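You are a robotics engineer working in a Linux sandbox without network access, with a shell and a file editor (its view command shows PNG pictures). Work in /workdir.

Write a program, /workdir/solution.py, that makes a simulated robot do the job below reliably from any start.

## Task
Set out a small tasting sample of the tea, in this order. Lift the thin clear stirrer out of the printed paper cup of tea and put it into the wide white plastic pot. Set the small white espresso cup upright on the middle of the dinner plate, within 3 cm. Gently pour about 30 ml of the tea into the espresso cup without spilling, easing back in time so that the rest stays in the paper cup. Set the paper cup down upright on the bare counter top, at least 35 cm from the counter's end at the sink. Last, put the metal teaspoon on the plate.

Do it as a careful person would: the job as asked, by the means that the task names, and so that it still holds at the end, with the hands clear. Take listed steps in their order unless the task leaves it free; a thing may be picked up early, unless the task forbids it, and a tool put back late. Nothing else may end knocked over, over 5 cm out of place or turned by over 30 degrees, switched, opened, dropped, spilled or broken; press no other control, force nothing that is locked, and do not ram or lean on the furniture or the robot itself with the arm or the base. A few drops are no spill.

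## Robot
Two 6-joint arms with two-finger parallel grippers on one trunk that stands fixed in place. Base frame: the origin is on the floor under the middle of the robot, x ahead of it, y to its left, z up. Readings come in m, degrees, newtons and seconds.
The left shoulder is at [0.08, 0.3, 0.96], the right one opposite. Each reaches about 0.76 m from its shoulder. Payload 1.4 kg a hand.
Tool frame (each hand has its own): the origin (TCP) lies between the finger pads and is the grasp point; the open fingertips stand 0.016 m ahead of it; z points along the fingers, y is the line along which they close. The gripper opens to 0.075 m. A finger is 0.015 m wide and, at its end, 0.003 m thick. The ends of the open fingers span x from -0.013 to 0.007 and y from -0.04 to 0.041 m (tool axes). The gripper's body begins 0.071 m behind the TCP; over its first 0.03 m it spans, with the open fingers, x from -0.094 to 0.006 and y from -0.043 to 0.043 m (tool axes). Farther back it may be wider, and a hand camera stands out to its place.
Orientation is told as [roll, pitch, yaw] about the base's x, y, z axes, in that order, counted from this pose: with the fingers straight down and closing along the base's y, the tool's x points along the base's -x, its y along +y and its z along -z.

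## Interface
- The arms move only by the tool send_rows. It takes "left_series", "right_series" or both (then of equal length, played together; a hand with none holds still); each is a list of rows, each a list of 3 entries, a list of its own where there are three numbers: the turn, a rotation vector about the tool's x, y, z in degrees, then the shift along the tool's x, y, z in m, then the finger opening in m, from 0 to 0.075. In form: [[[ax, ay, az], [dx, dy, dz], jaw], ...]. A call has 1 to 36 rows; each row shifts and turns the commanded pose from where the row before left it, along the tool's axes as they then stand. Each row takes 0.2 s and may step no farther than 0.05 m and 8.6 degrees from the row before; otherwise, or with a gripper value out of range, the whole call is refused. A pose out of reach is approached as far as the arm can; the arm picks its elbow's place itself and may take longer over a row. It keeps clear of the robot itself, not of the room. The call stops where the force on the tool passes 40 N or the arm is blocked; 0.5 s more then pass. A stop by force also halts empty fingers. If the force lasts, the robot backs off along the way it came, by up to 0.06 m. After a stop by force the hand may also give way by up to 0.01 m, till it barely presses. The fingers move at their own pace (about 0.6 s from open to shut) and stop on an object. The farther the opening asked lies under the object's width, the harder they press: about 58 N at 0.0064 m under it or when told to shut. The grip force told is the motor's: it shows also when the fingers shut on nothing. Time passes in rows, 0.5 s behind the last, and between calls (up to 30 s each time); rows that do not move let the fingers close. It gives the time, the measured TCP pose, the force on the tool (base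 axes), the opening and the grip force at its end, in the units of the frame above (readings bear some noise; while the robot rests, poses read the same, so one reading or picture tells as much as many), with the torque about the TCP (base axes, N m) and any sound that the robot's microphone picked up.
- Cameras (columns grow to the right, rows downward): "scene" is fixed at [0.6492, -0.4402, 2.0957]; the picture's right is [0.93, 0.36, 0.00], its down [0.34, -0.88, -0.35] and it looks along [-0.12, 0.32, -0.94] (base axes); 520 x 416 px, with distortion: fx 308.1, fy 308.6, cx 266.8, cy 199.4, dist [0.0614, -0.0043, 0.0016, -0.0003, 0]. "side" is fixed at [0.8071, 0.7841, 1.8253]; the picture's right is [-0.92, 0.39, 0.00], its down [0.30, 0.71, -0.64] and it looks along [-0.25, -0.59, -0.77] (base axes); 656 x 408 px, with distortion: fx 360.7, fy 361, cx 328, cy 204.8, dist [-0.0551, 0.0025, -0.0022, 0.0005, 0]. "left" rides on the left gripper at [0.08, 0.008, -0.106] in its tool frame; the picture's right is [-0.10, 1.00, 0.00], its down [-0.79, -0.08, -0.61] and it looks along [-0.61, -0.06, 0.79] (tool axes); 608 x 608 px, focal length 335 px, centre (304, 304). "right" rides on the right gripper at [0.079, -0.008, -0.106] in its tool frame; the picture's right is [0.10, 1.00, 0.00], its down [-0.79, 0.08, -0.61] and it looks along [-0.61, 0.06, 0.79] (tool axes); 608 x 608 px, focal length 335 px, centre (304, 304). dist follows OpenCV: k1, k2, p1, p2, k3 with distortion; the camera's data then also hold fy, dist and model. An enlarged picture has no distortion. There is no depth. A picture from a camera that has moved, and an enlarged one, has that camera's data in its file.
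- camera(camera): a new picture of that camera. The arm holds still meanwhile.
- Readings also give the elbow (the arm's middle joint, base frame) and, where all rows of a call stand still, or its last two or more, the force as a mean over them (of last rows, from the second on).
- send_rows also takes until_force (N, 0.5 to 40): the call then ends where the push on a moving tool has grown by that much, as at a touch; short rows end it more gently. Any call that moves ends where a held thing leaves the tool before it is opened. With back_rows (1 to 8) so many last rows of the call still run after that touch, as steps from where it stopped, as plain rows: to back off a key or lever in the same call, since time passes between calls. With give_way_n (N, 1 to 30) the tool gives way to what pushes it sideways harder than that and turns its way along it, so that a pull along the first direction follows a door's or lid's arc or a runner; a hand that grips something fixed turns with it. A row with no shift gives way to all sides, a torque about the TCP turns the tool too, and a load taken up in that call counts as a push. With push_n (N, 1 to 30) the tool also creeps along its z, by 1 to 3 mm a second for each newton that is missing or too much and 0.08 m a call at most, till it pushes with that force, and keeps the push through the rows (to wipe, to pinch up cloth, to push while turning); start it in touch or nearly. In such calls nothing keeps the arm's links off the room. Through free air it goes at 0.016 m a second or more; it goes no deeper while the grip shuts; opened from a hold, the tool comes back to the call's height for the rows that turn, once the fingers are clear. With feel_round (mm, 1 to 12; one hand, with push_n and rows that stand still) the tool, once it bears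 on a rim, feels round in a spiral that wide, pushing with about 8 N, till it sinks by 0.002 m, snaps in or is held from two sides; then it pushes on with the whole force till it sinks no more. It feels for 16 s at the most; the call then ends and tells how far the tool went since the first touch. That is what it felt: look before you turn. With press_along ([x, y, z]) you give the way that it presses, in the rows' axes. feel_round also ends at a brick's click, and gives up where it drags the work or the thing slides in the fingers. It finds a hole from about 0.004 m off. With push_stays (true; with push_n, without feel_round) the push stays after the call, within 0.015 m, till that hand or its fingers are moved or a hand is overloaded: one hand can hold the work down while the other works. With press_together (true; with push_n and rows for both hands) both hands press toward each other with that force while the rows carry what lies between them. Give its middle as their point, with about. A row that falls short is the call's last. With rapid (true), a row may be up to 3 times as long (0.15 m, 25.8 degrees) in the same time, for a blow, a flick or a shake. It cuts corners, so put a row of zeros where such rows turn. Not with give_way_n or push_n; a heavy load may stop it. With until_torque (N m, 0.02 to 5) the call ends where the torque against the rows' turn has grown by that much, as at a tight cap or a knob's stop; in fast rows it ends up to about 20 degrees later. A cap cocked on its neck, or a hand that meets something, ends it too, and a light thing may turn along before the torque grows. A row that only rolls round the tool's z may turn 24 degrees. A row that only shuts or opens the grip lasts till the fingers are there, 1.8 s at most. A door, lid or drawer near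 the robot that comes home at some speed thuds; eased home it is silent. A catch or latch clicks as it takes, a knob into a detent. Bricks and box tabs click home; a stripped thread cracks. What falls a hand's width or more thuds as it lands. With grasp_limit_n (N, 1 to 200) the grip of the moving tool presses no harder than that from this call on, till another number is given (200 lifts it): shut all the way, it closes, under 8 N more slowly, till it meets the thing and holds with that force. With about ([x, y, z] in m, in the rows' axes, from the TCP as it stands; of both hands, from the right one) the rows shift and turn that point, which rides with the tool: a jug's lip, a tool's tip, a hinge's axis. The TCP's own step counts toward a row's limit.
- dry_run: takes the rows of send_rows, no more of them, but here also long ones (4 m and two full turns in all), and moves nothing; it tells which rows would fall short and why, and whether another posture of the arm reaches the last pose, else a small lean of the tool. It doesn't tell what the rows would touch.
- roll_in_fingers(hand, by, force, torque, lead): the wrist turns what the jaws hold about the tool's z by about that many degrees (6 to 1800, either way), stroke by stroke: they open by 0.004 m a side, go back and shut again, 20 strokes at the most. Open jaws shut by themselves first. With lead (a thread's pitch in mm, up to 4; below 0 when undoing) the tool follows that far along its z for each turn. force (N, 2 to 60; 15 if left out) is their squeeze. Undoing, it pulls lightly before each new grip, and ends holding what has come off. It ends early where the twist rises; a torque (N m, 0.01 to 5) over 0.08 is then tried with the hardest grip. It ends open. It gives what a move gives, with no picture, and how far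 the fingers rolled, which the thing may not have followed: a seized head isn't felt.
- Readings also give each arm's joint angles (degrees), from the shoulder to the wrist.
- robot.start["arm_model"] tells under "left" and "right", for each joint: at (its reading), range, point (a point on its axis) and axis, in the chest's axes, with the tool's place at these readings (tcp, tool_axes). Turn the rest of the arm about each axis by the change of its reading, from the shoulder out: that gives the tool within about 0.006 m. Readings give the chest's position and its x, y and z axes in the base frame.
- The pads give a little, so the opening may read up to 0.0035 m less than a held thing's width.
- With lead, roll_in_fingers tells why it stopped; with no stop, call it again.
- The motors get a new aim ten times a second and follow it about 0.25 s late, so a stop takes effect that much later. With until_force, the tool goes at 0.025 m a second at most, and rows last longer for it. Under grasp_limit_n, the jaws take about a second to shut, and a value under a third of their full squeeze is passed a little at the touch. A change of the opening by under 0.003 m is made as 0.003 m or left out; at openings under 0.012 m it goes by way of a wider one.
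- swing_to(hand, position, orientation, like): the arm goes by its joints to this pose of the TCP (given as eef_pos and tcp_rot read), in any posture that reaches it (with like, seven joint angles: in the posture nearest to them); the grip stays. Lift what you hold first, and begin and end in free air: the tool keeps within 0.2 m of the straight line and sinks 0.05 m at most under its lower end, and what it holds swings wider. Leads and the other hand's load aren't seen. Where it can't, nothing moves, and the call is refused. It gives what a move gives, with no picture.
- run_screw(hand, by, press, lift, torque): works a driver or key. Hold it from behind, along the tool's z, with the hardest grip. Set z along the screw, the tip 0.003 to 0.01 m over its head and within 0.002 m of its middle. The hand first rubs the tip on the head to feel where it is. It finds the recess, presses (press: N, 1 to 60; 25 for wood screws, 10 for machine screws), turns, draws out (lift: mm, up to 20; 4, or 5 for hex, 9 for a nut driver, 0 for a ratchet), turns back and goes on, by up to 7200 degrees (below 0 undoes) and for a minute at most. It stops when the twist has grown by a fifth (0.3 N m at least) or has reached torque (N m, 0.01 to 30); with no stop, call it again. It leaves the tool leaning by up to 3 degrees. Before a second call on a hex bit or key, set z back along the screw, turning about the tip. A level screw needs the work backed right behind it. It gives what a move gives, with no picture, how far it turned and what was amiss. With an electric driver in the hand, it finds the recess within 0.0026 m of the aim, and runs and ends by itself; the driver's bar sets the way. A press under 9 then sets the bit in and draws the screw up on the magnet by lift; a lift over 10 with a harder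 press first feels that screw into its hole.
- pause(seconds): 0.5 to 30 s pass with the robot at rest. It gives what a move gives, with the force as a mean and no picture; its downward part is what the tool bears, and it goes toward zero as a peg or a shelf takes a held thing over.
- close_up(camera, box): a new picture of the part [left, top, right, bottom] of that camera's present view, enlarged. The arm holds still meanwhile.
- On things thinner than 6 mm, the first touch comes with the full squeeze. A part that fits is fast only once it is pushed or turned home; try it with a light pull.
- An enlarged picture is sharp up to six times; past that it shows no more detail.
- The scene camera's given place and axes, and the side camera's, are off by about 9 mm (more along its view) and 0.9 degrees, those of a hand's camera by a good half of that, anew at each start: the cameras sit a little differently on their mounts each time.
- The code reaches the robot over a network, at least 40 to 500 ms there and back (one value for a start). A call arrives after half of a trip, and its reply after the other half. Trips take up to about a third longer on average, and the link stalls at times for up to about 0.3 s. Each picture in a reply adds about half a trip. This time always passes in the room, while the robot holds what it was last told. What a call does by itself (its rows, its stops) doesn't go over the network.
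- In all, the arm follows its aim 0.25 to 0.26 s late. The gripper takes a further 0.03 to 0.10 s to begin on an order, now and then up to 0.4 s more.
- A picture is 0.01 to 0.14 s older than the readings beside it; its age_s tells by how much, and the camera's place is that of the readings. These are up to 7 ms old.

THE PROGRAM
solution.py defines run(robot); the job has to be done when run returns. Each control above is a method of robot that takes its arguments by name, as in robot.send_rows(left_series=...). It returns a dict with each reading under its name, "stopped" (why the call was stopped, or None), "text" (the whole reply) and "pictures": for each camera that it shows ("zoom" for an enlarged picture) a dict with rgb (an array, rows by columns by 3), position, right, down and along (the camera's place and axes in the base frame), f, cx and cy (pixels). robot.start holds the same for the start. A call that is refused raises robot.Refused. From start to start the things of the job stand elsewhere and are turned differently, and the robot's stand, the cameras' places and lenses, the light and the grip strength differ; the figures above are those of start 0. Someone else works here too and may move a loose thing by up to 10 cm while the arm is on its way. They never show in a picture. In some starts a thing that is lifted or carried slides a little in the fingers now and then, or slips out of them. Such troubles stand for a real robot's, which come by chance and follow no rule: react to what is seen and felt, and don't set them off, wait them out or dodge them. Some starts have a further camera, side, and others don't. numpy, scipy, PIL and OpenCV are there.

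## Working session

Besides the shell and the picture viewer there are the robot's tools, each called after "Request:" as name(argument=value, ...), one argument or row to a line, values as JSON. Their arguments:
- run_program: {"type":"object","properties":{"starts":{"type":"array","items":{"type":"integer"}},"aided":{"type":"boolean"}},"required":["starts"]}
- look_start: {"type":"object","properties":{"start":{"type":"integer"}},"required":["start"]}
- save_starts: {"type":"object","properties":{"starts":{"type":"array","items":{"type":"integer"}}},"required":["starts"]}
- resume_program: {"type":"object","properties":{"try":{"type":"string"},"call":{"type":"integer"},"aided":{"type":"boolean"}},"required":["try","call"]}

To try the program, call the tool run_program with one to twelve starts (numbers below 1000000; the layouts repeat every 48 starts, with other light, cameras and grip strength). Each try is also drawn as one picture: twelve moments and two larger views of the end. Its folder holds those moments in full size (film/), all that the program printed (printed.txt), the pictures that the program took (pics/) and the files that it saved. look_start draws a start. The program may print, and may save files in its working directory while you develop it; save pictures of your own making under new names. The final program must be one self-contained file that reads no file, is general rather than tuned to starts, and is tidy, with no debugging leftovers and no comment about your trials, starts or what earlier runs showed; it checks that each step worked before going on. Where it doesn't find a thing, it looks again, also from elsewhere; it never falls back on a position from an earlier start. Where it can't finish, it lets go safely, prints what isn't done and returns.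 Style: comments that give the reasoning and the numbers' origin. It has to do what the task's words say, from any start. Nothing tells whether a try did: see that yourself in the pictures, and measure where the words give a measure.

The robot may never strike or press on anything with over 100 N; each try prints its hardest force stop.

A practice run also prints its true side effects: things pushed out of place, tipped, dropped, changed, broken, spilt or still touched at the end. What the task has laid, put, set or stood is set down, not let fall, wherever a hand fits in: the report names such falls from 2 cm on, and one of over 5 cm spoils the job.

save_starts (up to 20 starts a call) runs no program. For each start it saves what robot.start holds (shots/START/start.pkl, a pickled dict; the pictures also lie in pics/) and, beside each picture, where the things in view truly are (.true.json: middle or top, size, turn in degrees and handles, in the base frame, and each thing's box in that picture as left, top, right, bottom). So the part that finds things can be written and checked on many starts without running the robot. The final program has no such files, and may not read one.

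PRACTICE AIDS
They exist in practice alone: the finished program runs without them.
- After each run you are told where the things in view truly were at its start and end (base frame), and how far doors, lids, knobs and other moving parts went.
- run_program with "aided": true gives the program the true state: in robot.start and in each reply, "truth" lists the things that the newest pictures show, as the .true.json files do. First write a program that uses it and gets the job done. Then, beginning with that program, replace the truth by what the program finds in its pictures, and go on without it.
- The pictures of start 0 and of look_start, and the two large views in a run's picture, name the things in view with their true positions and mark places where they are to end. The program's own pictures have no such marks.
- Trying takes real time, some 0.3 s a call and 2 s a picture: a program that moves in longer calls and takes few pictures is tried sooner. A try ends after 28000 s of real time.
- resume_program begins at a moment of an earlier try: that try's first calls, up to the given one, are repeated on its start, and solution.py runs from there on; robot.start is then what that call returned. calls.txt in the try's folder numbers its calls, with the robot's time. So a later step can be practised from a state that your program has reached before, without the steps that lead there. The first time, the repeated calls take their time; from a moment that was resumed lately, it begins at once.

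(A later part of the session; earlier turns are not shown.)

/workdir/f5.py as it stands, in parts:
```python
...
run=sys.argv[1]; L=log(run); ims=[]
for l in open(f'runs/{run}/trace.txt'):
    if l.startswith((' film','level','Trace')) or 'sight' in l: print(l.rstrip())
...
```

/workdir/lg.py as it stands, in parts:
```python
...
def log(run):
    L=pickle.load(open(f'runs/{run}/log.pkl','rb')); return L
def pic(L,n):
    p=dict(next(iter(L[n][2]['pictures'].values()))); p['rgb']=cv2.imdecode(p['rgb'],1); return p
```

Request:
run_program(
  starts=[4,19,32,5,6,8,10,11,13,14,15,17],
)

```text
start 4: the program ran to its end; ended at 444 s after 220 calls; force stops 0; side effects: none; picture: runs/021_start4/film.png
truly, at the start (base frame, m): drink stirrer middle [0.659, -0.105, 0.907], turned -92.0 degrees; deli pot middle [0.785, -0.22, 0.881], turned 73.0 degrees; espresso cup middle [0.469, 0.066, 0.878], turned 108.0 degrees; dinner plate middle [0.769, 0.191, 0.862], turned 104.0 degrees; paper cup middle [0.65, -0.098, 0.894], turned -90.0 degrees; cooled counter top top [0.81, 0.95, 0.85], turned -90.0 degrees; teaspoon middle [0.441, -0.24, 0.857], turned 59.0 degrees; cooled counter defrost button middle [0.422, -0.141, 0.678], slid to -0.0 (shut 0.0, open 0.004); cooled counter standby button middle [0.422, -0.141, 0.663], slid to -0.0 (shut 0.0, open 0.004); ham pack middle [0.53, 0.55, 0.855], turned -90.0 degrees; deep steel pan middle [0.692, -0.518, 0.94], turned -1.0 degrees
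truly, at the end (base frame, m): drink stirrer middle [0.781, -0.234, 0.893], turned -111.0 degrees; deli pot middle [0.785, -0.22, 0.881], turned 73.0 degrees; espresso cup middle [0.751, 0.2, 0.883], turned 154.0 degrees; dinner plate middle [0.769, 0.191, 0.862], turned 104.0 degrees; paper cup middle [0.714, 0.409, 0.894], turned -41.0 degrees; cooled counter top top [0.81, 0.95, 0.85], turned -90.0 degrees; teaspoon middle [0.733, 0.147, 0.868], turned -19.0 degrees; ham pack middle [0.53, 0.55, 0.855], turned -90.0 degrees
truly, parts that move: cooled counter defrost button slides from 0 (shut) to 4 (open) mm: -0 at the start, -0 to -0 on the way, -0 at the end; cooled counter standby button slides from 0 (shut) to 4 (open) mm: -0 at the start, -0 to -0 on the way, -0 at the end; burger press ram slides from 0 (shut) to 97 (open) mm: -0 at the start, -0 to -0 on the way, -0 at the end; burger press lever turns from 0 (shut) to 92 (open) degrees: -0 at the start, -0 to -0 on the way, -0 at the end
All done; the sample reads 28 ml.

start 19: the program ran to its end; ended at 366 s after 223 calls; force stops 0; side effects: none; picture: runs/021_start19/film.png
truly, at the start (base frame, m): drink stirrer middle [0.609, -0.055, 0.907], turned -92.0 degrees; deli pot middle [0.792, -0.178, 0.881], turned 83.0 degrees; espresso cup middle [0.482, 0.146, 0.878], turned -148.0 degrees; dinner plate middle [0.739, 0.239, 0.862], turned -32.0 degrees; paper cup middle [0.6, -0.048, 0.894], turned -90.0 degrees; cooled counter top top [0.76, 1.0, 0.85], turned -90.0 degrees; teaspoon middle [0.484, -0.131, 0.857], turned -131.0 degrees; cooled counter defrost button middle [0.372, -0.091, 0.678], slid to -0.0 (shut 0.0, open 0.004); cooled counter standby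 button middle [0.372, -0.091, 0.663], slid to -0.0 (shut 0.0, open 0.004); ham pack middle [0.48, 0.6, 0.855], turned -90.0 degrees; deep steel pan middle [0.642, -0.468, 0.94], turned -1.0 degrees
truly, at the end (base frame, m): drink stirrer middle [0.79, -0.192, 0.89], turned 176.0 degrees; deli pot middle [0.792, -0.179, 0.881], turned 82.0 degrees; espresso cup middle [0.727, 0.237, 0.883], turned -167.0 degrees; dinner plate middle [0.739, 0.239, 0.862], turned -32.0 degrees; paper cup middle [0.628, 0.41, 0.894], turned -60.0 degrees; cooled counter top top [0.76, 1.0, 0.85], turned -90.0 degrees; teaspoon middle [0.722, 0.301, 0.873], turned -165.0 degrees; ham pack middle [0.48, 0.6, 0.855], turned -90.0 degrees
truly, parts that move: cooled counter defrost button slides from 0 (shut) to 4 (open) mm: -0 at the start, -0 to -0 on the way, -0 at the end; cooled counter standby button slides from 0 (shut) to 4 (open) mm: -0 at the start, -0 to -0 on the way, -0 at the end; burger press ram slides from 0 (shut) to 97 (open) mm: -0 at the start, -0 to -0 on the way, -0 at the end; burger press lever turns from 0 (shut) to 92 (open) degrees: -0 at the start, -0 to -0 on the way, -0 at the end
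All done; the sample reads 36 ml.

start 32: the program ran to its end; ended at 330 s after 165 calls; force stops 0; side effects: paper cup is still touched; picture: runs/021_start32/film.png
truly, at the start (base frame, m): drink stirrer middle [0.559, -0.105, 0.907], turned -92.0 degrees; deli pot middle [0.732, -0.218, 0.881], turned 6.0 degrees; espresso cup middle [0.448, 0.127, 0.878], turned -103.0 degrees; dinner plate middle [0.755, 0.166, 0.862], turned 25.0 degrees; paper cup middle [0.55, -0.098, 0.894], turned -90.0 degrees; teaspoon middle [0.425, -0.201, 0.857], turned -180.0 degrees; ham pack middle [0.43, 0.55, 0.855], turned -90.0 degrees; deep steel pan middle [0.592, -0.518, 0.94], turned -1.0 degrees; burger press ram middle [0.79, 0.41, 1.058], slid to -0.0 (shut 0.0, open 0.097)
truly, at the end (base frame, m): drink stirrer middle [0.732, -0.204, 0.893], turned -86.0 degrees; deli pot middle [0.732, -0.218, 0.881], turned 7.0 degrees; espresso cup middle [0.743, 0.16, 0.883], turned -54.0 degrees; dinner plate middle [0.755, 0.166, 0.862], turned 25.0 degrees; paper cup middle [0.648, 0.316, 1.019], turned -63.0 degrees; teaspoon middle [0.425, -0.201, 0.857], turned -180.0 degrees; burger press ram middle [0.79, 0.41, 1.058], slid to -0.0 (shut 0.0, open 0.097); burger press lever middle [0.842, 0.37, 1.247], turned to -0.0 degrees (shut 0.0, open 92.0); ham pack middle [0.43, 0.55, 0.855], turned -90.0 degrees; pepper shaker middle [1.03, 0.23, 0.929], turned -80.0 degrees
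truly, parts that move: burger press ram slides from 0 (shut) to 97 (open) mm: -0 at the start, -0 to -0 on the way, -0 at the end; burger press lever turns from 0 (shut) to 92 (open) degrees: -0 at the start, -0 to -0 on the way, -0 at the end
While trying to set the paper cup down: the paper cup cannot be set down as it is held.
While trying to set the paper cup down: the paper cup cannot be set down as it is held.
While trying to set the paper cup down: the paper cup cannot be set down as it is held.
While trying to set the paper cup down: the paper cup cannot be set down as it is held.
While trying to set the paper cup down: the paper cup cannot be set down as it is held.
Giving up: five attempts to set the paper cup down have failed.
While letting go: the paper cup cannot be set down as it is held.
Not done: set the paper cup down.
Not done: put the teaspoon on the plate.

start 5: the program ran to its end; ended at 388 s after 273 calls; force stops 0; side effects: none; picture: runs/021_start5/film.png
truly, at the start (base frame, m): deli pot middle [0.718, -0.57, 0.881], turned 91.0 degrees; espresso cup middle [0.415, -0.265, 0.878], turned 23.0 degrees; dinner plate middle [0.666, -0.152, 0.862], turned 6.0 degrees; paper cup middle [0.55, -0.448, 0.894], turned -90.0 degrees; cooled counter top top [0.71, 0.6, 0.85], turned -90.0 degrees; teaspoon middle [0.377, -0.579, 0.857], turned 113.0 degrees; ham pack middle [0.43, 0.2, 0.855], turned -90.0 degrees; mince portion middle [0.66, 0.32, 0.889], turned 56.0 degrees; cooled counter defrost button middle [0.322, -0.491, 0.678], slid to -0.0 (shut 0.0, open 0.004); cooled counter standby button middle [0.322, -0.491, 0.663], slid to -0.0 (shut 0.0, open 0.004); mince portion middle [0.66, 0.42, 0.889],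 turned 67.0 degrees; prep board middle [0.71, 0.42, 0.859], turned -88.0 degrees; mince portion middle [0.66, 0.52, 0.889], turned -174.0 degrees; mince portion middle [0.76, 0.42, 0.889], turned -101.0 degrees; mince portion middle [0.76, 0.52, 0.889], turned 175.0 degrees
truly, at the end (base frame, m): drink stirrer middle [0.716, -0.554, 0.891], turned -9.0 degrees; deli pot middle [0.718, -0.569, 0.881], turned 92.0 degrees; espresso cup middle [0.67, -0.147, 0.883], turned 23.0 degrees; dinner plate middle [0.666, -0.152, 0.862], turned 6.0 degrees; paper cup middle [0.491, -0.017, 0.894], turned -37.0 degrees; cooled counter top top [0.71, 0.6, 0.85], turned -90.0 degrees; teaspoon middle [0.633, -0.096, 0.873], turned -151.0 degrees
truly, parts that move: cooled counter defrost button slides from 0 (shut) to 4 (open) mm: -0 at the start, -0 to -0 on the way, -0 at the end; cooled counter standby button slides from 0 (shut) to 4 (open) mm: -0 at the start, -0 to -0 on the way, -0 at the end; burger press ram slides from 0 (shut) to 97 (open) mm: -0 at the start, -0 to -0 on the way, -0 at the end; burger press lever turns from 0 (shut) to 92 (open) degrees: -0 at the start, -0 to -0 on the way, -0 at the end
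While trying to put the teaspoon on the plate: the fingers have missed the teaspoon.
While trying to put the teaspoon on the plate: the teaspoon has slipped out of the fingers.
While trying to put the teaspoon on the plate: the teaspoon has slipped out of the fingers.
All done; the sample reads 30 ml.

start 6: the program ran to its end; ended at 264 s after 188 calls; force stops 0; side effects: none; picture: runs/021_start6/film.png
truly, at the start (base frame, m): drink stirrer middle [0.559, -0.505, 0.907], turned -92.0 degrees; deli pot middle [0.678, -0.539, 0.881], turned 87.0 degrees; espresso cup middle [0.502, -0.251, 0.878], turned 146.0 degrees; dinner plate middle [0.705, -0.245, 0.862], turned 172.0 degrees; paper cup middle [0.55, -0.498, 0.894], turned -90.0 degrees; cooled counter top top [0.71, 0.55, 0.85], turned -90.0 degrees; teaspoon middle [0.44, -0.579, 0.857], turned -127.0 degrees; ham pack middle [0.43, 0.15, 0.855], turned -90.0 degrees; cooled counter defrost button middle [0.322, -0.541, 0.678], slid to -0.0 (shut 0.0, open 0.004); cooled counter standby button middle [0.322, -0.541, 0.663], slid to -0.0 (shut 0.0, open 0.004); mince portion middle [0.66, 0.27, 0.889], turned 56.0 degrees; mince portion middle [0.66, 0.37, 0.889], turned 67.0 degrees; mince portion middle [0.66, 0.47, 0.889], turned -174.0 degrees; prep board middle [0.71, 0.37, 0.859], turned -88.0 degrees; mince portion middle [0.76, 0.37, 0.889], turned -101.0 degrees; mince portion middle [0.76, 0.47, 0.889], turned 175.0 degrees
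truly, at the end (base frame, m): drink stirrer middle [0.669, -0.549, 0.891], turned 128.0 degrees; deli pot middle [0.678, -0.539, 0.881], turned 86.0 degrees; espresso cup middle [0.692, -0.244, 0.883], turned 172.0 degrees; dinner plate middle [0.705, -0.245, 0.862], turned 172.0 degrees; paper cup middle [0.56, -0.089, 0.894], turned -41.0 degrees; cooled counter top top [0.71, 0.55, 0.85], turned -90.0 degrees; teaspoon middle [0.692, -0.313, 0.874], turned 167.0 degrees; portion scale tare button middle [0.626, 0.71, 0.914], slid to -0.0 (shut 0.0, open 0.002)
truly, parts that move: cooled counter defrost button slides from 0 (shut) to 4 (open) mm: -0 at the start, -0 to -0 on the way, -0 at the end; cooled counter standby button slides from 0 (shut) to 4 (open) mm: -0 at the start, -0 to -0 on the way, -0 at the end; burger press ram slides from 0 (shut) to 97 (open) mm: -0 at the start, -0 to -0 on the way, -0 at the end; burger press lever turns from 0 (shut) to 92 (open) degrees: -0 at the start, -0 to -0 on the way, -0 at the end; portion scale tare button slides from 0 (shut) to 2 (open) mm: -0 at the start, -0 to -0 on the way, -0 at the end
All done; the sample reads 32 ml.

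start 8: the program ran to its end; ended at 281 s after 184 calls; force stops 0; side effects: none; picture: runs/021_start8/film.png
truly, at the start (base frame, m): drink stirrer middle [0.559, -0.455, 0.907], turned -92.0 degrees; deli pot middle [0.677, -0.49, 0.881], turned -97.0 degrees; espresso cup middle [0.419, -0.243, 0.878], turned -161.0 degrees; dinner plate middle [0.721, -0.241, 0.862], turned 6.0 degrees; paper cup middle [0.55, -0.448, 0.894], turned -90.0 degrees; cooled counter top top [0.71, 0.6, 0.85], turned -90.0 degrees; teaspoon middle [0.558, -0.588, 0.857], turned -110.0 degrees; ham pack middle [0.43, 0.2, 0.855], turned -90.0 degrees; cooled counter defrost button middle [0.322, -0.491, 0.678], slid to -0.0 (shut 0.0, open 0.004); mince portion middle [0.66, 0.32, 0.889], turned 56.0 degrees; cooled counter standby button middle [0.322, -0.491, 0.663], slid to -0.0 (shut 0.0, open 0.004); mince portion middle [0.66, 0.42, 0.889], turned 67.0 degrees; prep board middle [0.71, 0.42, 0.859], turned -88.0 degrees; mince portion middle [0.66, 0.52, 0.889], turned -174.0 degrees; mince portion middle [0.76, 0.42, 0.889], turned -101.0 degrees; mince portion middle [0.76, 0.52, 0.889], turned 175.0 degrees
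truly, at the end (base frame, m): drink stirrer middle [0.673, -0.503, 0.891], turned -20.0 degrees; deli pot middle [0.677, -0.49, 0.881], turned -97.0 degrees; espresso cup middle [0.708, -0.244, 0.883], turned -169.0 degrees; dinner plate middle [0.721, -0.241, 0.862], turned 6.0 degrees; paper cup middle [0.56, -0.077, 0.894], turned -53.0 degrees; cooled counter top top [0.71, 0.6, 0.85], turned -90.0 degrees; teaspoon middle [0.715, -0.317, 0.875], turned -20.0 degrees
truly, parts that move: cooled counter defrost button slides from 0 (shut) to 4 (open) mm: -0 at the start, -0 to -0 on the way, -0 at the end; cooled counter standby button slides from 0 (shut) to 4 (open) mm: -0 at the start, -0 to -0 on the way, -0 at the end; burger press ram slides from 0 (shut) to 97 (open) mm: -0 at the start, -0 to -0 on the way, -0 at the end; burger press lever turns from 0 (shut) to 92 (open) degrees: -0 at the start, -0 to -0 on the way, -0 at the end
All done; the sample reads 31 ml.

start 10: the program ran to its end; ended at 363 s after 242 calls; force stops 0; side effects: none; picture: runs/021_start10/film.png
truly, at the start (base frame, m): deli pot middle [0.712, -0.535, 0.881], turned -131.0 degrees; espresso cup middle [0.386, -0.253, 0.878], turned -18.0 degrees; dinner plate middle [0.709, -0.224, 0.862], turned -85.0 degrees; paper cup middle [0.55, -0.498, 0.894], turned -90.0 degrees; cooled counter top top [0.71, 0.55, 0.85], turned -90.0 degrees; teaspoon middle [0.398, -0.554, 0.857], turned -30.0 degrees; ham pack middle [0.43, 0.15, 0.855], turned -90.0 degrees; cooled counter defrost button middle [0.322, -0.541, 0.678], slid to -0.0 (shut 0.0, open 0.004); cooled counter standby button middle [0.322, -0.541, 0.663], slid to -0.0 (shut 0.0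, open 0.004); mince portion middle [0.66, 0.27, 0.889], turned 56.0 degrees; mince portion middle [0.66, 0.37, 0.889], turned 67.0 degrees; mince portion middle [0.66, 0.47, 0.889], turned -174.0 degrees; prep board middle [0.71, 0.37, 0.859], turned -88.0 degrees; mince portion middle [0.76, 0.37, 0.889], turned -101.0 degrees; mince portion middle [0.76, 0.47, 0.889], turned 175.0 degrees
truly, at the end (base frame, m): drink stirrer middle [0.709, -0.549, 0.891], turned -25.0 degrees; deli pot middle [0.712, -0.536, 0.881], turned -133.0 degrees; espresso cup middle [0.715, -0.227, 0.883], turned -10.0 degrees; dinner plate middle [0.709, -0.224, 0.862], turned -85.0 degrees; paper cup middle [0.553, -0.066, 0.894], turned -48.0 degrees; cooled counter top top [0.71, 0.55, 0.85], turned -90.0 degrees; teaspoon middle [0.398, -0.554, 0.857], turned -30.0 degrees
truly, parts that move: cooled counter defrost button slides from 0 (shut) to 4 (open) mm: -0 at the start, -0 to -0 on the way, -0 at the end; cooled counter standby button slides from 0 (shut) to 4 (open) mm: -0 at the start, -0 to -0 on the way, -0 at the end; burger press ram slides from 0 (shut) to 97 (open) mm: -0 at the start, -0 to -0 on the way, -0 at the end; burger press lever turns from 0 (shut) to 92 (open) degrees: -0 at the start, -0 to -0 on the way, -0 at the end
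While trying to set the espresso cup on the plate: the espresso cup is no longer where it was.
Giving up: five attempts to pour the sample have failed.
Not done: pour the sample.
Not done: put the teaspoon on the plate.

start 11: the program ran to its end; ended at 261 s after 182 calls; force stops 0; side effects: none; picture: runs/021_start11/film.png
truly, at the start (base frame, m): drink stirrer middle [0.559, -0.405, 0.907], turned -92.0 degrees; deli pot middle [0.663, -0.391, 0.881], turned 121.0 degrees; espresso cup middle [0.36, -0.268, 0.878], turned -8.0 degrees; dinner plate middle [0.587, -0.172, 0.862], turned 91.0 degrees; paper cup middle [0.55, -0.398, 0.894], turned -90.0 degrees; cooled counter top top [0.71, 0.65, 0.85], turned -90.0 degrees; teaspoon middle [0.382, -0.548, 0.857], turned 147.0 degrees; ham pack middle [0.43, 0.25, 0.855], turned -90.0 degrees; mince portion middle [0.66, 0.37, 0.889], turned 56.0 degrees; cooled counter defrost button middle [0.322, -0.441, 0.678], slid to -0.0 (shut 0.0, open 0.004); cooled counter standby button middle [0.322, -0.441, 0.663], slid to -0.0 (shut 0.0, open 0.004); mince portion middle [0.66, 0.47, 0.889], turned 67.0 degrees; prep board middle [0.71, 0.47, 0.859], turned -88.0 degrees; mince portion middle [0.66, 0.57, 0.889], turned -174.0 degrees; mince portion middle [0.76, 0.47, 0.889], turned -101.0 degrees; deep steel pan middle [0.592, -0.818, 0.94], turned -1.0 degrees
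truly, at the end (base frame, m): drink stirrer middle [0.663, -0.404, 0.89], turned -180.0 degrees; deli pot middle [0.663, -0.391, 0.881], turned 121.0 degrees; espresso cup middle [0.597, -0.171, 0.883], turned 0.0 degrees; dinner plate middle [0.587, -0.172, 0.862], turned 91.0 degrees; paper cup middle [0.533, 0.038, 0.894], turned -49.0 degrees; cooled counter top top [0.71, 0.65, 0.85], turned -90.0 degrees; teaspoon middle [0.598, -0.238, 0.874], turned -173.0 degrees
truly, parts that move: cooled counter defrost button slides from 0 (shut) to 4 (open) mm: -0 at the start, -0 to -0 on the way, -0 at the end; cooled counter standby button slides from 0 (shut) to 4 (open) mm: -0 at the start, -0 to -0 on the way, -0 at the end; burger press ram slides from 0 (shut) to 97 (open) mm: -0 at the start, -0 to -0 on the way, -0 at the end; burger press lever turns from 0 (shut) to 92 (open) degrees: -0 at the start, -0 to -0 on the way, -0 at the end
All done; the sample reads 27 ml.

start 13: the program ran to its end; ended at 267 s after 190 calls; force stops 0; side effects: none; picture: runs/021_start13/film.png
truly, at the start (base frame, m): drink stirrer middle [0.559, -0.455, 0.907], turned -92.0 degrees; deli pot middle [0.514, -0.554, 0.881], turned 174.0 degrees; espresso cup middle [0.373, -0.221, 0.878], turned 42.0 degrees; dinner plate middle [0.69, -0.152, 0.862], turned -88.0 degrees; paper cup middle [0.55, -0.448, 0.894], turned -90.0 degrees; cooled counter top top [0.71, 0.6, 0.85], turned -90.0 degrees; teaspoon middle [0.38, -0.483, 0.857], turned -118.0 degrees; ham pack middle [0.43, 0.2, 0.855], turned -90.0 degrees; cooled counter defrost button middle [0.322, -0.491, 0.678], slid to -0.0 (shut 0.0, open 0.004); mince portion middle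 [0.66, 0.32, 0.889], turned 56.0 degrees; cooled counter standby button middle [0.322, -0.491, 0.663], slid to -0.0 (shut 0.0, open 0.004); mince portion middle [0.66, 0.42, 0.889], turned 67.0 degrees; prep board middle [0.71, 0.42, 0.859], turned -88.0 degrees; mince portion middle [0.66, 0.52, 0.889], turned -174.0 degrees; mince portion middle [0.76, 0.42, 0.889], turned -101.0 degrees; mince portion middle [0.76, 0.52, 0.889], turned 175.0 degrees
truly, at the end (base frame, m): drink stirrer middle [0.518, -0.568, 0.891], turned 26.0 degrees; deli pot middle [0.514, -0.554, 0.881], turned 174.0 degrees; espresso cup middle [0.696, -0.146, 0.883], turned 29.0 degrees; dinner plate middle [0.69, -0.152, 0.862], turned -88.0 degrees; paper cup middle [0.524, -0.01, 0.894], turned -41.0 degrees; cooled counter top top [0.71, 0.6, 0.85], turned -90.0 degrees; teaspoon middle [0.692, -0.22, 0.87], turned -26.0 degrees
truly, parts that move: cooled counter defrost button slides from 0 (shut) to 4 (open) mm: -0 at the start, -0 to -0 on the way, -0 at the end; cooled counter standby button slides from 0 (shut) to 4 (open) mm: -0 at the start, -0 to -0 on the way, -0 at the end; burger press ram slides from 0 (shut) to 97 (open) mm: -0 at the start, -0 to -0 on the way, -0 at the end; burger press lever turns from 0 (shut) to 92 (open) degrees: -0 at the start, -0 to -0 on the way, -0 at the end
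All done; the sample reads 31 ml.

start 14: the program ran to its end; ended at 267 s after 192 calls; force stops 0; side effects: none; picture: runs/021_start14/film.png
truly, at the start (base frame, m): drink stirrer middle [0.559, -0.505, 0.907], turned -92.0 degrees; deli pot middle [0.584, -0.628, 0.881], turned -180.0 degrees; espresso cup middle [0.471, -0.233, 0.878], turned -39.0 degrees; dinner plate middle [0.716, -0.234, 0.862], turned 158.0 degrees; paper cup middle [0.55, -0.498, 0.894], turned -90.0 degrees; cooled counter top top [0.71, 0.55, 0.85], turned -90.0 degrees; teaspoon middle [0.433, -0.5, 0.857], turned 44.0 degrees; ham pack middle [0.43, 0.15, 0.855], turned -90.0 degrees; cooled counter defrost button middle [0.322, -0.541, 0.678], slid to -0.0 (shut 0.0, open 0.004); cooled counter standby button middle [0.322, -0.541, 0.663], slid to -0.0 (shut 0.0, open 0.004); mince portion middle [0.66, 0.27, 0.889], turned 56.0 degrees; mince portion middle [0.66, 0.37, 0.889], turned 67.0 degrees; mince portion middle [0.66, 0.47, 0.889], turned -174.0 degrees; prep board middle [0.71, 0.37, 0.859], turned -88.0 degrees; mince portion middle [0.76, 0.37, 0.889], turned -101.0 degrees; mince portion middle [0.76, 0.47, 0.889], turned 175.0 degrees
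truly, at the end (base frame, m): drink stirrer middle [0.579, -0.641, 0.89], turned -15.0 degrees; deli pot middle [0.584, -0.628, 0.881], turned -180.0 degrees; espresso cup middle [0.716, -0.238, 0.883], turned -22.0 degrees; dinner plate middle [0.716, -0.234, 0.862], turned 158.0 degrees; paper cup middle [0.561, -0.086, 0.894], turned -44.0 degrees; cooled counter top top [0.71, 0.55, 0.85], turned -90.0 degrees; teaspoon middle [0.699, -0.292, 0.869], turned 16.0 degrees
truly, parts that move: cooled counter defrost button slides from 0 (shut) to 4 (open) mm: -0 at the start, -0 to -0 on the way, -0 at the end; cooled counter standby button slides from 0 (shut) to 4 (open) mm: -0 at the start, -0 to -0 on the way, -0 at the end; burger press ram slides from 0 (shut) to 97 (open) mm: -0 at the start, -0 to -0 on the way, -0 at the end; burger press lever turns from 0 (shut) to 92 (open) degrees: -0 at the start, -0 to -0 on the way, -0 at the end; condenser panel turns from 0 (shut) to 95 (open) degrees: 0 at the start, 0 to 0 on the way, 0 at the end
All done; the sample reads 31 ml.

start 15: the program ran to its end; ended at 295 s after 183 calls; force stops 0; side effects: none; picture: runs/021_start15/film.png
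truly, at the start (base frame, m): drink stirrer middle [0.559, -0.505, 0.907], turned -92.0 degrees; deli pot middle [0.598, -0.62, 0.881], turned -140.0 degrees; espresso cup middle [0.485, -0.196, 0.878], turned 75.0 degrees; dinner plate middle [0.66, -0.33, 0.862], turned -90.0 degrees; paper cup middle [0.55, -0.498, 0.894], turned -90.0 degrees; cooled counter top top [0.71, 0.55, 0.85], turned -90.0 degrees; teaspoon middle [0.352, -0.596, 0.857], turned -112.0 degrees; ham pack middle [0.43, 0.15, 0.855], turned -90.0 degrees; cooled counter defrost button middle [0.322, -0.541, 0.678], slid to -0.0 (shut 0.0, open 0.004); mince portion middle [0.66, 0.27, 0.889], turned 56.0 degrees; cooled counter standby button middle [0.322, -0.541, 0.663], slid to -0.0 (shut 0.0, open 0.004); mince portion middle [0.66, 0.37, 0.889], turned 67.0 degrees; mince portion middle [0.66, 0.47, 0.889], turned -174.0 degrees; prep board middle [0.71, 0.37, 0.859], turned -88.0 degrees; mince portion middle [0.76, 0.37, 0.889], turned -101.0 degrees; mince portion middle [0.76, 0.47, 0.889], turned 175.0 degrees
truly, at the end (base frame, m): drink stirrer middle [0.595, -0.633, 0.89], turned -21.0 degrees; deli pot middle [0.598, -0.62, 0.881], turned -140.0 degrees; espresso cup middle [0.668, -0.326, 0.883], turned 29.0 degrees; dinner plate middle [0.66, -0.33, 0.862], turned -90.0 degrees; paper cup middle [0.521, -0.146, 0.894], turned -54.0 degrees; cooled counter top top [0.71, 0.55, 0.85], turned -90.0 degrees; teaspoon middle [0.63, -0.401, 0.876], turned -32.0 degrees
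truly, parts that move: cooled counter defrost button slides from 0 (shut) to 4 (open) mm: -0 at the start, -0 to -0 on the way, -0 at the end; cooled counter standby button slides from 0 (shut) to 4 (open) mm: -0 at the start, -0 to -0 on the way, -0 at the end; burger press ram slides from 0 (shut) to 97 (open) mm: -0 at the start, -0 to -0 on the way, -0 at the end; burger press lever turns from 0 (shut) to 92 (open) degrees: -0 at the start, -0 to -0 on the way, -0 at the end; condenser panel turns from 0 (shut) to 95 (open) degrees: 0 at the start, 0 to 0 on the way, 0 at the end
All done; the sample reads 34 ml.

start 17: the program ran to its end; ended at 312 s after 203 calls; force stops 0; side effects: none; picture: runs/021_start17/film.png
truly, at the start (base frame, m): drink stirrer middle [0.559, -0.505, 0.907], turned -92.0 degrees; deli pot middle [0.585, -0.599, 0.881], turned -90.0 degrees; espresso cup middle [0.45, -0.289, 0.878], turned 175.0 degrees; dinner plate middle [0.643, -0.212, 0.862], turned -91.0 degrees; paper cup middle [0.55, -0.498, 0.894], turned -90.0 degrees; cooled counter top top [0.71, 0.55, 0.85], turned -90.0 degrees; teaspoon middle [0.409, -0.571, 0.857], turned 123.0 degrees; ham pack middle [0.43, 0.15, 0.855], turned -90.0 degrees; cooled counter defrost button middle [0.322, -0.541, 0.678], slid to -0.0 (shut 0.0, open 0.004); mince portion middle [0.66, 0.27, 0.889], turned 56.0 degrees; mince portion middle [0.66, 0.37, 0.889], turned 67.0 degrees; cooled counter standby button middle [0.322, -0.541, 0.663], slid to -0.0 (shut 0.0, open 0.004); mince portion middle [0.66, 0.47, 0.889], turned -174.0 degrees; prep board middle [0.71, 0.37, 0.859], turned -88.0 degrees; mince portion middle [0.76, 0.37, 0.889],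 turned -101.0 degrees; mince portion middle [0.76, 0.47, 0.889], turned 175.0 degrees
truly, at the end (base frame, m): drink stirrer middle [0.585, -0.612, 0.89], turned 2.0 degrees; deli pot middle [0.585, -0.599, 0.881], turned -90.0 degrees; espresso cup middle [0.63, -0.212, 0.883], turned 179.0 degrees; dinner plate middle [0.643, -0.212, 0.862], turned -91.0 degrees; paper cup middle [0.483, -0.06, 0.894], turned -38.0 degrees; cooled counter top top [0.71, 0.55, 0.85], turned -90.0 degrees; teaspoon middle [0.649, -0.28, 0.874], turned -173.0 degrees
truly, parts that move: cooled counter defrost button slides from 0 (shut) to 4 (open) mm: -0 at the start, -0 to -0 on the way, -0 at the end; cooled counter standby button slides from 0 (shut) to 4 (open) mm: -0 at the start, -0 to -0 on the way, -0 at the end; burger press ram slides from 0 (shut) to 97 (open) mm: -0 at the start, -0 to -0 on the way, -0 at the end; burger press lever turns from 0 (shut) to 92 (open) degrees: -0 at the start, -0 to -0 on the way, -0 at the end; condenser panel turns from 0 (shut) to 95 (open) degrees: 0 at the start, 0 to 0 on the way, 0 at the end
While trying to set the espresso cup on the plate: the espresso cup is no longer where it was.
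All done; the sample reads 31 ml.
```

```bash
cd /workdir; grep -nE "pour|tilt|level|map|While|grip|lookout" runs/021_start10/trace.txt | cut -c1-200 | head -90
```

```text
34:  map tea None sample 0.0 handle -20.0 front/end 0.323 -0.735 real 67
65:  map tea None sample 0.0 handle -20.0 front/end 0.323 -0.735 real 197
72:While trying to set the espresso cup on the plate: the espresso cup is no longer where it was.
88:  map tea None sample 0.0 handle -22.0 front/end 0.323 -0.735 real 275
99:  76 grip espresso cup 0.85 [-0.2 -0.4  0.5] [ 0.   0.4 -0. ]
101:  78 grip espresso cup 0.88 [ 0.7 -0.4  0. ] [ 0.6  0.3 -0.8]
104:  80 grip espresso cup 0.81 [-0.3  0.1 -0.1] [ 0.1  0.1 -0.1]
120:  map tea None sample 0.0 handle -10.0 front/end 0.323 -0.735 real 399
121:  93 lookout [  0.43   0.51  -0.51   1.05  51.56 -63.46]
126:  97 level [ 0.0416 70.5048  0.    ]
127:  97 overhead level 71.84
138:  107 grip paper cup 0.83 [-0.2 -0.6  0.9] [ 0.3 -0.2 -0.3]
139:  107 pour [ 70.5   57.48  65.6   90.    65.     0.52  27.66 656.06   3.61]
141:  109 grip paper cup 0.88 [-1.7  0.9 -2.1] [-0.2  1.1  1.2]
144:  111 grip paper cup 0.48 [0.6 0.7 0.2] [-0.9  0.3  1.5]
147:  112 tilt [16.5   0.   61.86 60.92]
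161:  128 lookout [  1.03   0.55  -0.2    1.13  49.14 -98.55]
166:  132 level [0 0 0]
167:  132 level [0.011  7.4644 1.    ]
168:  map tea 70.5 sample 7.5 handle -10.0 front/end 0.323 -0.735 real 674
169:  132 pour [ 70.5   59.47  65.6   90.    65.     0.48  32.72 656.05   4.19]
171:  134 grip paper cup 0.84 [-1.9  1.9  0.3] [-0.4 -2.1  2.4]
174:  136 grip paper cup 0.74 [-1.9 -0.2  0.8] [ 0.  -0.5  0.1]
177:  137 tilt [19.86  0.   62.77 62.06]
191:  153 lookout [  1.03   0.55  -0.2    1.13  49.13 -98.43]
196:  157 level [ 0.0158 13.7397  0.    ]
197:  157 overhead level 14.93
198:  map tea 70.5 sample 13.7 handle -10.0 front/end 0.323 -0.735 real 893
199:  157 pour [ 70.5   61.13  65.6   90.    65.     0.54  28.77 656.06   4.17]
201:  159 grip paper cup 0.8 [-0.4  0.6 -1.8] [-0.3 -0.7  0.4]
204:  161 grip paper cup 0.82 [ 0.9 -0.2 -0.3] [ 0.1 -0.5 -0. ]
207:  162 tilt [30.    0.68 66.28 65.95]
221:  178 lookout [  1.01   0.55  -0.2    1.13  49.14 -97.75]
226:  182 level [ 0.0224 24.8255  0.    ]
227:  182 overhead level 28.12
228:  map tea 70.5 sample 24.8 handle -10.0 front/end 0.323 -0.735 real 1111
229:  182 pour [ 70.5   64.14  65.6   90.    65.     0.58  25.12 656.06   4.19]
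231:  184 grip paper cup 0.87 [-4.3  0.2  0.3] [-0.  -4.   0.3]
234:  186 grip paper cup 0.87 [ 0.9 -0.2  0.6] [ 0.1 -0.1  0. ]
237:  187 tilt [27.67  0.   64.94 64.38]
251:  203 lookout [  1.     0.55  -0.2    1.13  49.14 -97.45]
256:  207 level [ 0.0228 25.5539  0.    ]
257:  207 overhead level 28.86
258:  map tea 70.5 sample 25.6 handle -10.0 front/end 0.323 -0.735 real 1275
259:  207 pour [ 70.5   64.34  65.6   90.    65.     0.75  14.91 656.05   4.18]
261:  209 grip paper cup 0.92 [-1.   0.  -0.4] [ 0.  -0.6  0.1]
264:  211 grip paper cup 0.79 [ 0.5 -0.1  0.4] [ 0.2 -0.4 -0.2]
267:  212 tilt [30.    0.39 66.   65.3 ]
281:  228 lookout [  1.     0.55  -0.2    1.13  49.14 -97.39]
286:  232 level [ 0.0228 25.5539  0.    ]
287:  232 overhead level 28.86
288:  map tea 70.5 sample 25.6 handle -10.0 front/end 0.323 -0.735 real 1441
289:Giving up: five attempts to pour the sample have failed.
292:  235 grip paper cup 0.78 [-0.7  0.5 -0.8] [-0.  -0.4 -0. ]
299:Not done: pour the sample.
```

```bash
cd /workdir && grep -nE "pour|tilt|level|map|While|grip|lookout" runs/021_start32/trace.txt | cut -c1-200 | head -90; echo; grep -nE "pour|tilt|level|map|While|grip|lookout" runs/021_start19/trace.txt | cut -c1-200 | tail -32
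```

```text
30:  map tea None sample 0.0 handle -102.0 front/end 0.338 -0.285 real 80
64:  map tea None sample 0.0 handle -102.0 front/end 0.338 -0.285 real 280
75:  61 grip espresso cup 0.9 [ 0.5 -0.4 -0.9] [ 0.2  1.1 -0.2]
77:  63 grip espresso cup 0.91 [-0.5  0.2  0.2] [ 0.1  0.3 -0.1]
80:  65 grip espresso cup 0.89 [-0.1  0.4  0.4] [ 0.   0.2 -0.1]
96:  map tea None sample 0.0 handle -56.0 front/end 0.338 -0.285 real 405
97:  78 lookout [  0.43   0.56  -0.09   1.05  52.24 -64.98]
102:  82 level [ 0.0424 72.2836  0.    ]
103:  82 overhead level 68.74
115:  93 grip paper cup 0.63 [0.  0.5 0.5] [-0.2 -0.4  0.3]
116:  93 pour [ 72.28  57.    65.09 262.5  -70.     0.95  12.07 729.03  19.58]
118:  95 grip paper cup 0.9 [-4.1 -0.9  4.6] [ 0.   8.1 -0.2]
121:  97 grip paper cup 0.92 [-0.2 -0.3 -0.2] [ 0.1  0.2 -0.1]
124:  98 tilt [16.5   0.   61.39 60.8 ]
138:  114 lookout [  1.04   0.57   0.12   1.17  49.47 -97.6 ]
143:  118 level [ 0.0174 16.1693  0.    ]
144:  118 overhead level 17.13
145:  map tea 72.3 sample 16.2 handle -54.0 front/end 0.338 -0.285 real 753
146:  118 pour [ 72.28  61.3   65.09 262.5  -70.     0.49  40.94 727.89  18.92]
148:  120 grip paper cup 0.93 [-0.1  0.3 -0.5] [-0.1  0.4  0.4]
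151:  122 grip paper cup 0.91 [ 0.2 -0.4  0.1] [ 0.1 -0.1 -0.2]
154:  123 tilt [30.    0.11 65.2  64.58]
168:  139 lookout [  1.03   0.57   0.12   1.17  49.58 -97.65]
173:  143 level [ 0.0254 30.3391  0.    ]
174:  143 overhead level 32.58
175:  map tea 72.3 sample 30.3 handle -54.0 front/end 0.338 -0.285 real 1003
176:While trying to set the paper cup down: the paper cup cannot be set down as it is held.
181:  map tea 72.3 sample 30.3 handle -54.0 front/end 0.338 -0.285 real 1019
182:While trying to set the paper cup down: the paper cup cannot be set down as it is held.
187:  map tea 72.3 sample 30.3 handle -54.0 front/end 0.338 -0.285 real 1033
188:While trying to set the paper cup down: the paper cup cannot be set down as it is held.
193:  map tea 72.3 sample 30.3 handle -54.0 front/end 0.338 -0.285 real 1049
194:While trying to set the paper cup down: the paper cup cannot be set down as it is held.
199:  map tea 72.3 sample 30.3 handle -54.0 front/end 0.338 -0.285 real 1063
200:While trying to set the paper cup down: the paper cup cannot be set down as it is held.
205:  map tea 72.3 sample 30.3 handle -54.0 front/end 0.338 -0.285 real 1080
208:While letting go: the paper cup cannot be set down as it is held.

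33:  map tea None sample 0.0 handle -148.0 front/end 0.353 -0.257 real 78
68:  map tea None sample 0.0 handle -148.0 front/end 0.353 -0.257 real 262
81:  64 grip espresso cup 0.82 [-0.4  1.3  0.3] [-0.2  0.6  0.2]
83:  66 grip espresso cup 0.86 [-0.1 -0.3  0.7] [-0.   0.5  0.1]
86:  68 grip espresso cup 0.81 [-0.6  0.4  0.6] [-0.1  0.4  0.1]
102:  map tea None sample 0.0 handle -168.0 front/end 0.353 -0.257 real 382
103:  81 lookout [  0.49   0.55  -0.08   1.09  50.53 -66.27]
108:  85 level [ 0.0418 70.9482  0.    ]
109:  85 overhead level 69.18
120:  95 grip paper cup 0.62 [-0.3 -0.5  0.8] [ 0.3 -0.3 -0.5]
121:  95 pour [ 70.95  57.36  65.48 270.   -75.     1.09  16.23 676.17   2.38]
123:  97 grip paper cup 0.86 [-1.9  1.5  0.6] [-0.5  3.8  2. ]
126:  99 grip paper cup 0.82 [-0.1  0.9  0.2] [-0.1 -0.4  0.1]
129:  100 tilt [16.5   0.   61.75 60.95]
143:  116 lookout [  1.24   0.54   0.15   1.13  45.49 -97.45]
148:  120 level [ 0.0178 16.8046  0.    ]
149:  120 overhead level 17.45
150:  map tea 70.9 sample 16.8 handle -168.0 front/end 0.353 -0.257 real 736
151:  120 pour [ 70.95  61.83  65.48 270.   -75.     0.75  29.21 676.17   3.89]
153:  122 grip paper cup 0.89 [-0.2 -0.6 -0. ] [ 0.  -0.2  0.1]
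156:  124 grip paper cup 0.84 [-0.9  0.2 -0.1] [-0.4 -0.3  0.8]
159:  125 tilt [30.    0.7  66.18 65.83]
173:  141 lookout [  1.27   0.54   0.15   1.13  45.35 -97.59]
178:  145 level [ 0.0284 35.9696  0.    ]
179:  145 overhead level 35.97
180:  map tea 70.9 sample 36.0 handle -168.0 front/end 0.353 -0.257 real 973
182:  147 grip paper cup 0.84 [-2.   0.8  0.2] [-0.2 -3.1  1.3]
198:  map tea 70.9 sample 36.0 handle -168.0 front/end 0.353 -0.257 real 1050
232:  map tea 70.9 sample 36.0 handle -168.0 front/end 0.353 -0.257 real 1223
263:  map tea 70.9 sample 36.0 handle -168.0 front/end 0.353 -0.257 real 1377
```

```bash
cd /workdir && cat pl.py lg.py m.py; python pl.py '021*'
```

```text
"""plate after the pour, seen from above, turned so that the pour goes to the right"""
import sys,re,glob,cv2,numpy as np
from ex import *
ims=[]
for pat in sys.argv[1:]:
  for f in sorted(glob.glob(f'runs/{pat}/trace.txt')):
    run=f.split('/')[1]; txt=open(f).read()
    pours=[(int(m[1]),np.array(m[2].split(),float)) for m in re.finditer(r'(\d+) pour \[(.*)\]',txt)]
    if not pours: continue
    ev=[e for e in events(run,['espresso cup']) if e[1]>pours[0][0] and e[3]>.5]
    pl=[e for e in events(run,['dinner plate']) if e[1]>pours[0][0] and e[3]>.5]
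    for e in (ev[:1]+ev[-1:] if '-a' in sys.argv else ev[-1:]):
        v=min(pl,key=lambda p:abs(p[1]-e[1]))[5]; tw=pours[0][1][3]
        a,b=np.meshgrid(np.linspace(-.13,.13,400),np.linspace(.13,-.13,400))
        P=e[4][:3,3]+a[...,None]*S.heading(tw)+b[...,None]*S.heading(tw+90)
        im=cv2.remap(v.rgb[:,:,::-1].copy(),v.project(P).astype(np.float32),None,cv2.INTER_CUBIC)
        cv2.putText(im,f'{run} {e[1]}',(3,14),0,.5,(0,0,255)); ims.append(im)
n=min(4,len(ims))
while len(ims)%n: ims.append(0*ims[0])
cv2.imwrite('pics/m.jpg',np.vstack([np.hstack(ims[k:k+n]) for k in range(0,len(ims),n)]))
"""access to the logs of dev runs"""
import pickle, cv2, numpy as np, glob
def log(run):
    L=pickle.load(open(f'runs/{run}/log.pkl','rb')); return L
def pic(L,n):
    p=dict(next(iter(L[n][2]['pictures'].values()))); p['rgb']=cv2.imdecode(p['rgb'],1); return p
import sys,cv2,numpy as np,os
# montage: m.py cols width files...
cols=int(sys.argv[1]); w=int(sys.argv[2]); ims=[]
if os.path.exists('/workdir/pics/m.jpg'): os.remove('/workdir/pics/m.jpg')
for f in sys.argv[3:]:
    im=cv2.imread(f); h=int(im.shape[0]*w/im.shape[1]); im=cv2.resize(im,(w,h),interpolation=cv2.INTER_AREA)
    cv2.putText(im,f.split('runs/')[-1][-40:],(3,12),0,.4,(0,0,255),1); ims.append(im)
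H=max(i.shape[0] for i in ims); ims=[np.pad(i,((0,H-i.shape[0]),(0,0),(0,0))) for i in ims]
while len(ims)%cols: ims.append(ims[0]*0)
cv2.imwrite('/workdir/pics/m.jpg',np.vstack([np.hstack(ims[k:k+cols]) for k in range(0,len(ims),cols)]))
```

View /workdir/pics/m.jpg

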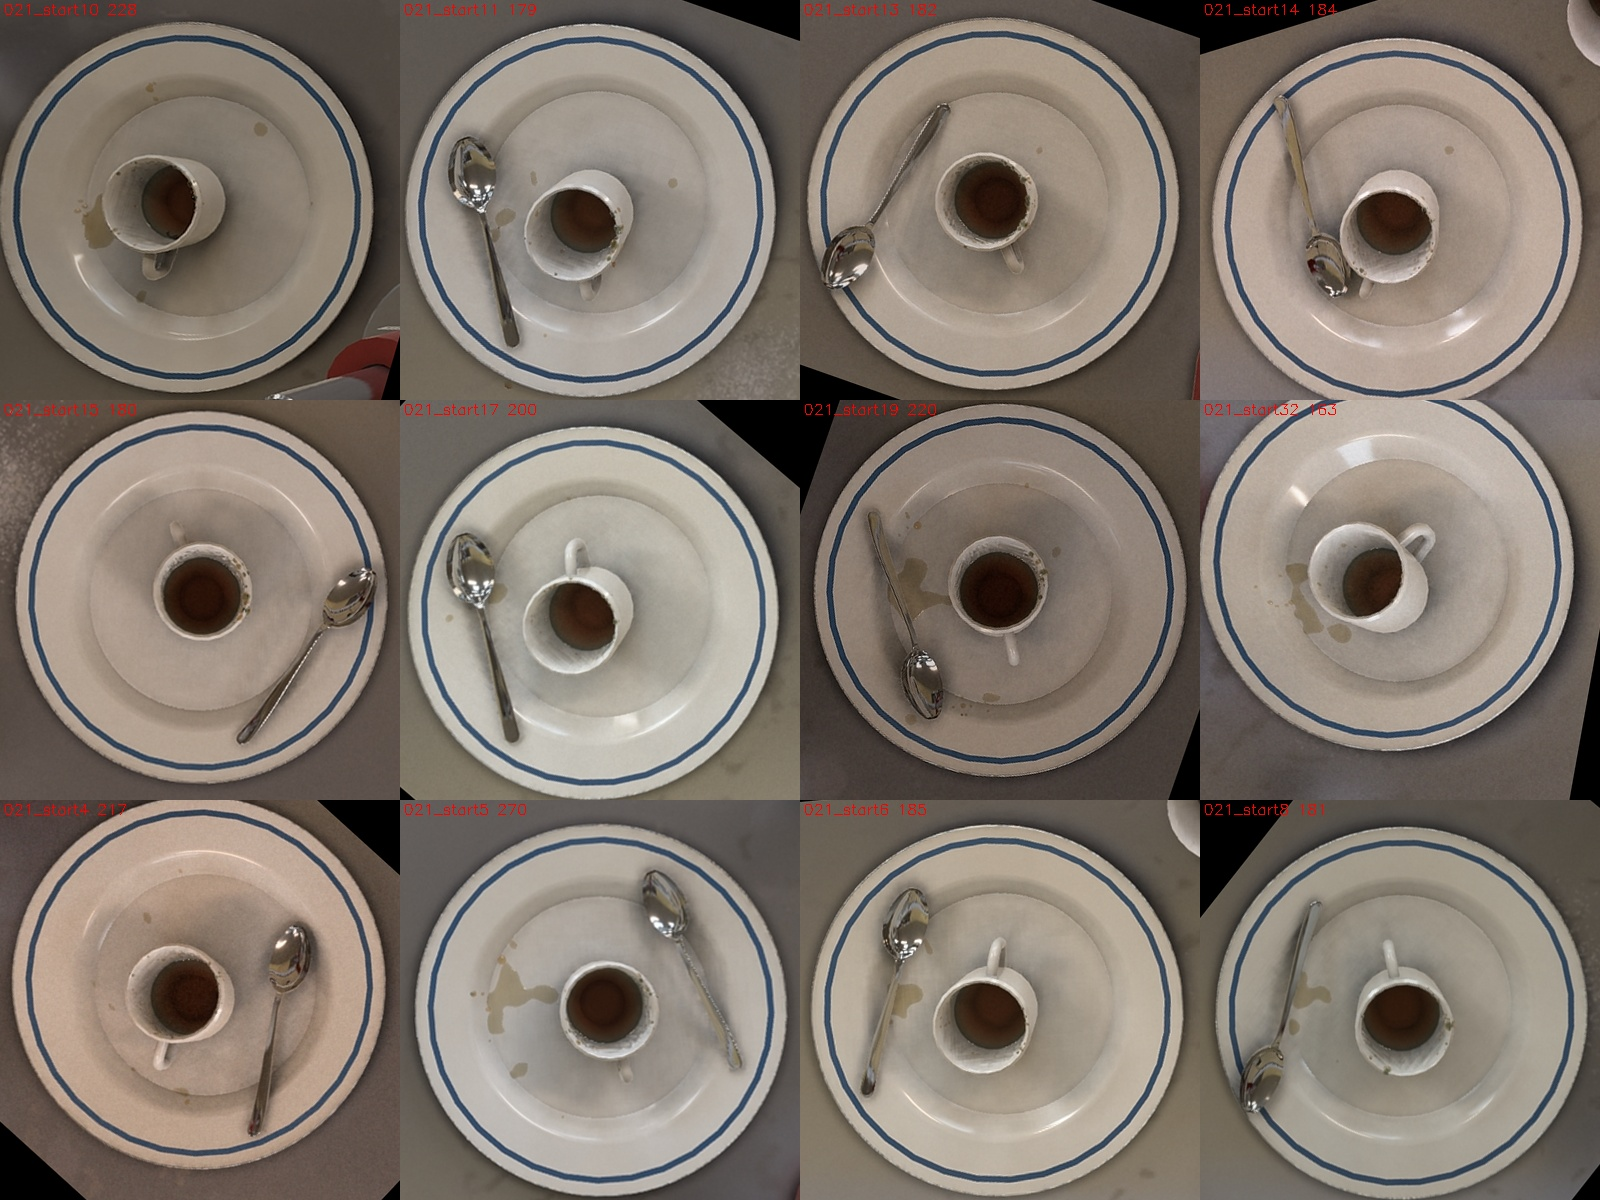

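```bash
cd /workdir && cat > fl.py <<'E'
"""film frames of a run's pour"""
import sys,re,cv2,numpy as np
from lg import *
run=sys.argv[1]; L=log(run); txt=open(f'runs/{run}/trace.txt').read()
fr=[(int(m[1]),np.array(m[2].split(),float)) for m in re.finditer(r'(\d+) film (.*)',txt)]
a,b=(int(x) for x in sys.argv[2:4]) if len(sys.argv)>2 else (0,len(fr))
ims=[]
for n,v in fr[a:b]:
    im=pic(L,n)['rgb'][:,:,::-1].copy()
    cv2.putText(im,f'{n} t={L[n][3]["time_s"]:.1f} tilt {v[-1]:.0f}',(3,18),0,.6,(0,0,255),2); ims.append(cv2.resize(im,(480,480),interpolation=cv2.INTER_AREA))
n=4
while len(ims)%n: ims.append(0*ims[0])
cv2.imwrite('pics/m.jpg',np.vstack([np.hstack(ims[k:k+n]) for k in range(0,len(ims),n)]))
E
python fl.py 021_start5 0 7; grep -nE "pour|tilt|level|grip" runs/021_start5/trace.txt | cut -c1-200
```

```text
74:  58 grip espresso cup 0.83 [-0.3  1.  -0.3] [-0.2 -0.1  0.2]
76:  60 grip espresso cup 0.8 [ 0.  -0.2  0. ] [ 0.  -0.1 -0. ]
79:  62 grip espresso cup 0.77 [-0.2  0.3 -0.1] [ 0.  -0.1 -0. ]
101:  79 level [ 0.0416 70.5048  0.    ]
102:  79 overhead level 66.12
113:  89 grip paper cup 0.74 [-0.5  0.3 -0. ] [-0.3 -0.4  0.4]
114:  89 pour [ 70.5   57.48  65.6   97.5   60.     0.35  39.7  622.46   5.73]
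116:  91 grip paper cup 0.8 [-2.7 -1.1 -0.8] [ 0.1 -0.4 -0.8]
119:  93 grip paper cup 0.53 [ 0.3  0.5 -0.3] [-0.8  0.5  1.2]
122:  94 tilt [16.5   0.   61.86 60.78]
141:  114 level [ 0.0156 13.4483  0.    ]
142:  114 overhead level 11.76
144:  114 pour [ 70.5   61.05  65.6   97.5   60.     0.37  40.82 622.46   4.61]
146:  116 grip paper cup 0.84 [-5.6  1.7 -4. ] [-0.3  1.8  1.5]
149:  118 grip paper cup 0.82 [ 0.4 -0.5 -0.9] [ 0.  -0.2  0. ]
152:  119 tilt [30.    0.27 65.87 64.98]
171:  139 level [ 0.0228 25.5539  0.    ]
172:  139 overhead level 26.28
174:  139 pour [ 70.5   64.34  65.6   97.5   60.     0.37  40.43 622.45   4.77]
176:  141 grip paper cup 0.86 [0.9 2.2 0.1] [-0.2  0.6  1.1]
179:  143 grip paper cup 0.63 [-0.1 -1.3  0.2] [ 0.  -0.1  0. ]
182:  144 tilt [30.    0.92 66.52 65.55]
201:  164 level [ 0.025  29.5972  0.    ]
202:  164 overhead level 30.71
205:  166 grip paper cup 0.86 [-1.1  0.6 -0.9] [-0.1 -0.1  0.1]
```

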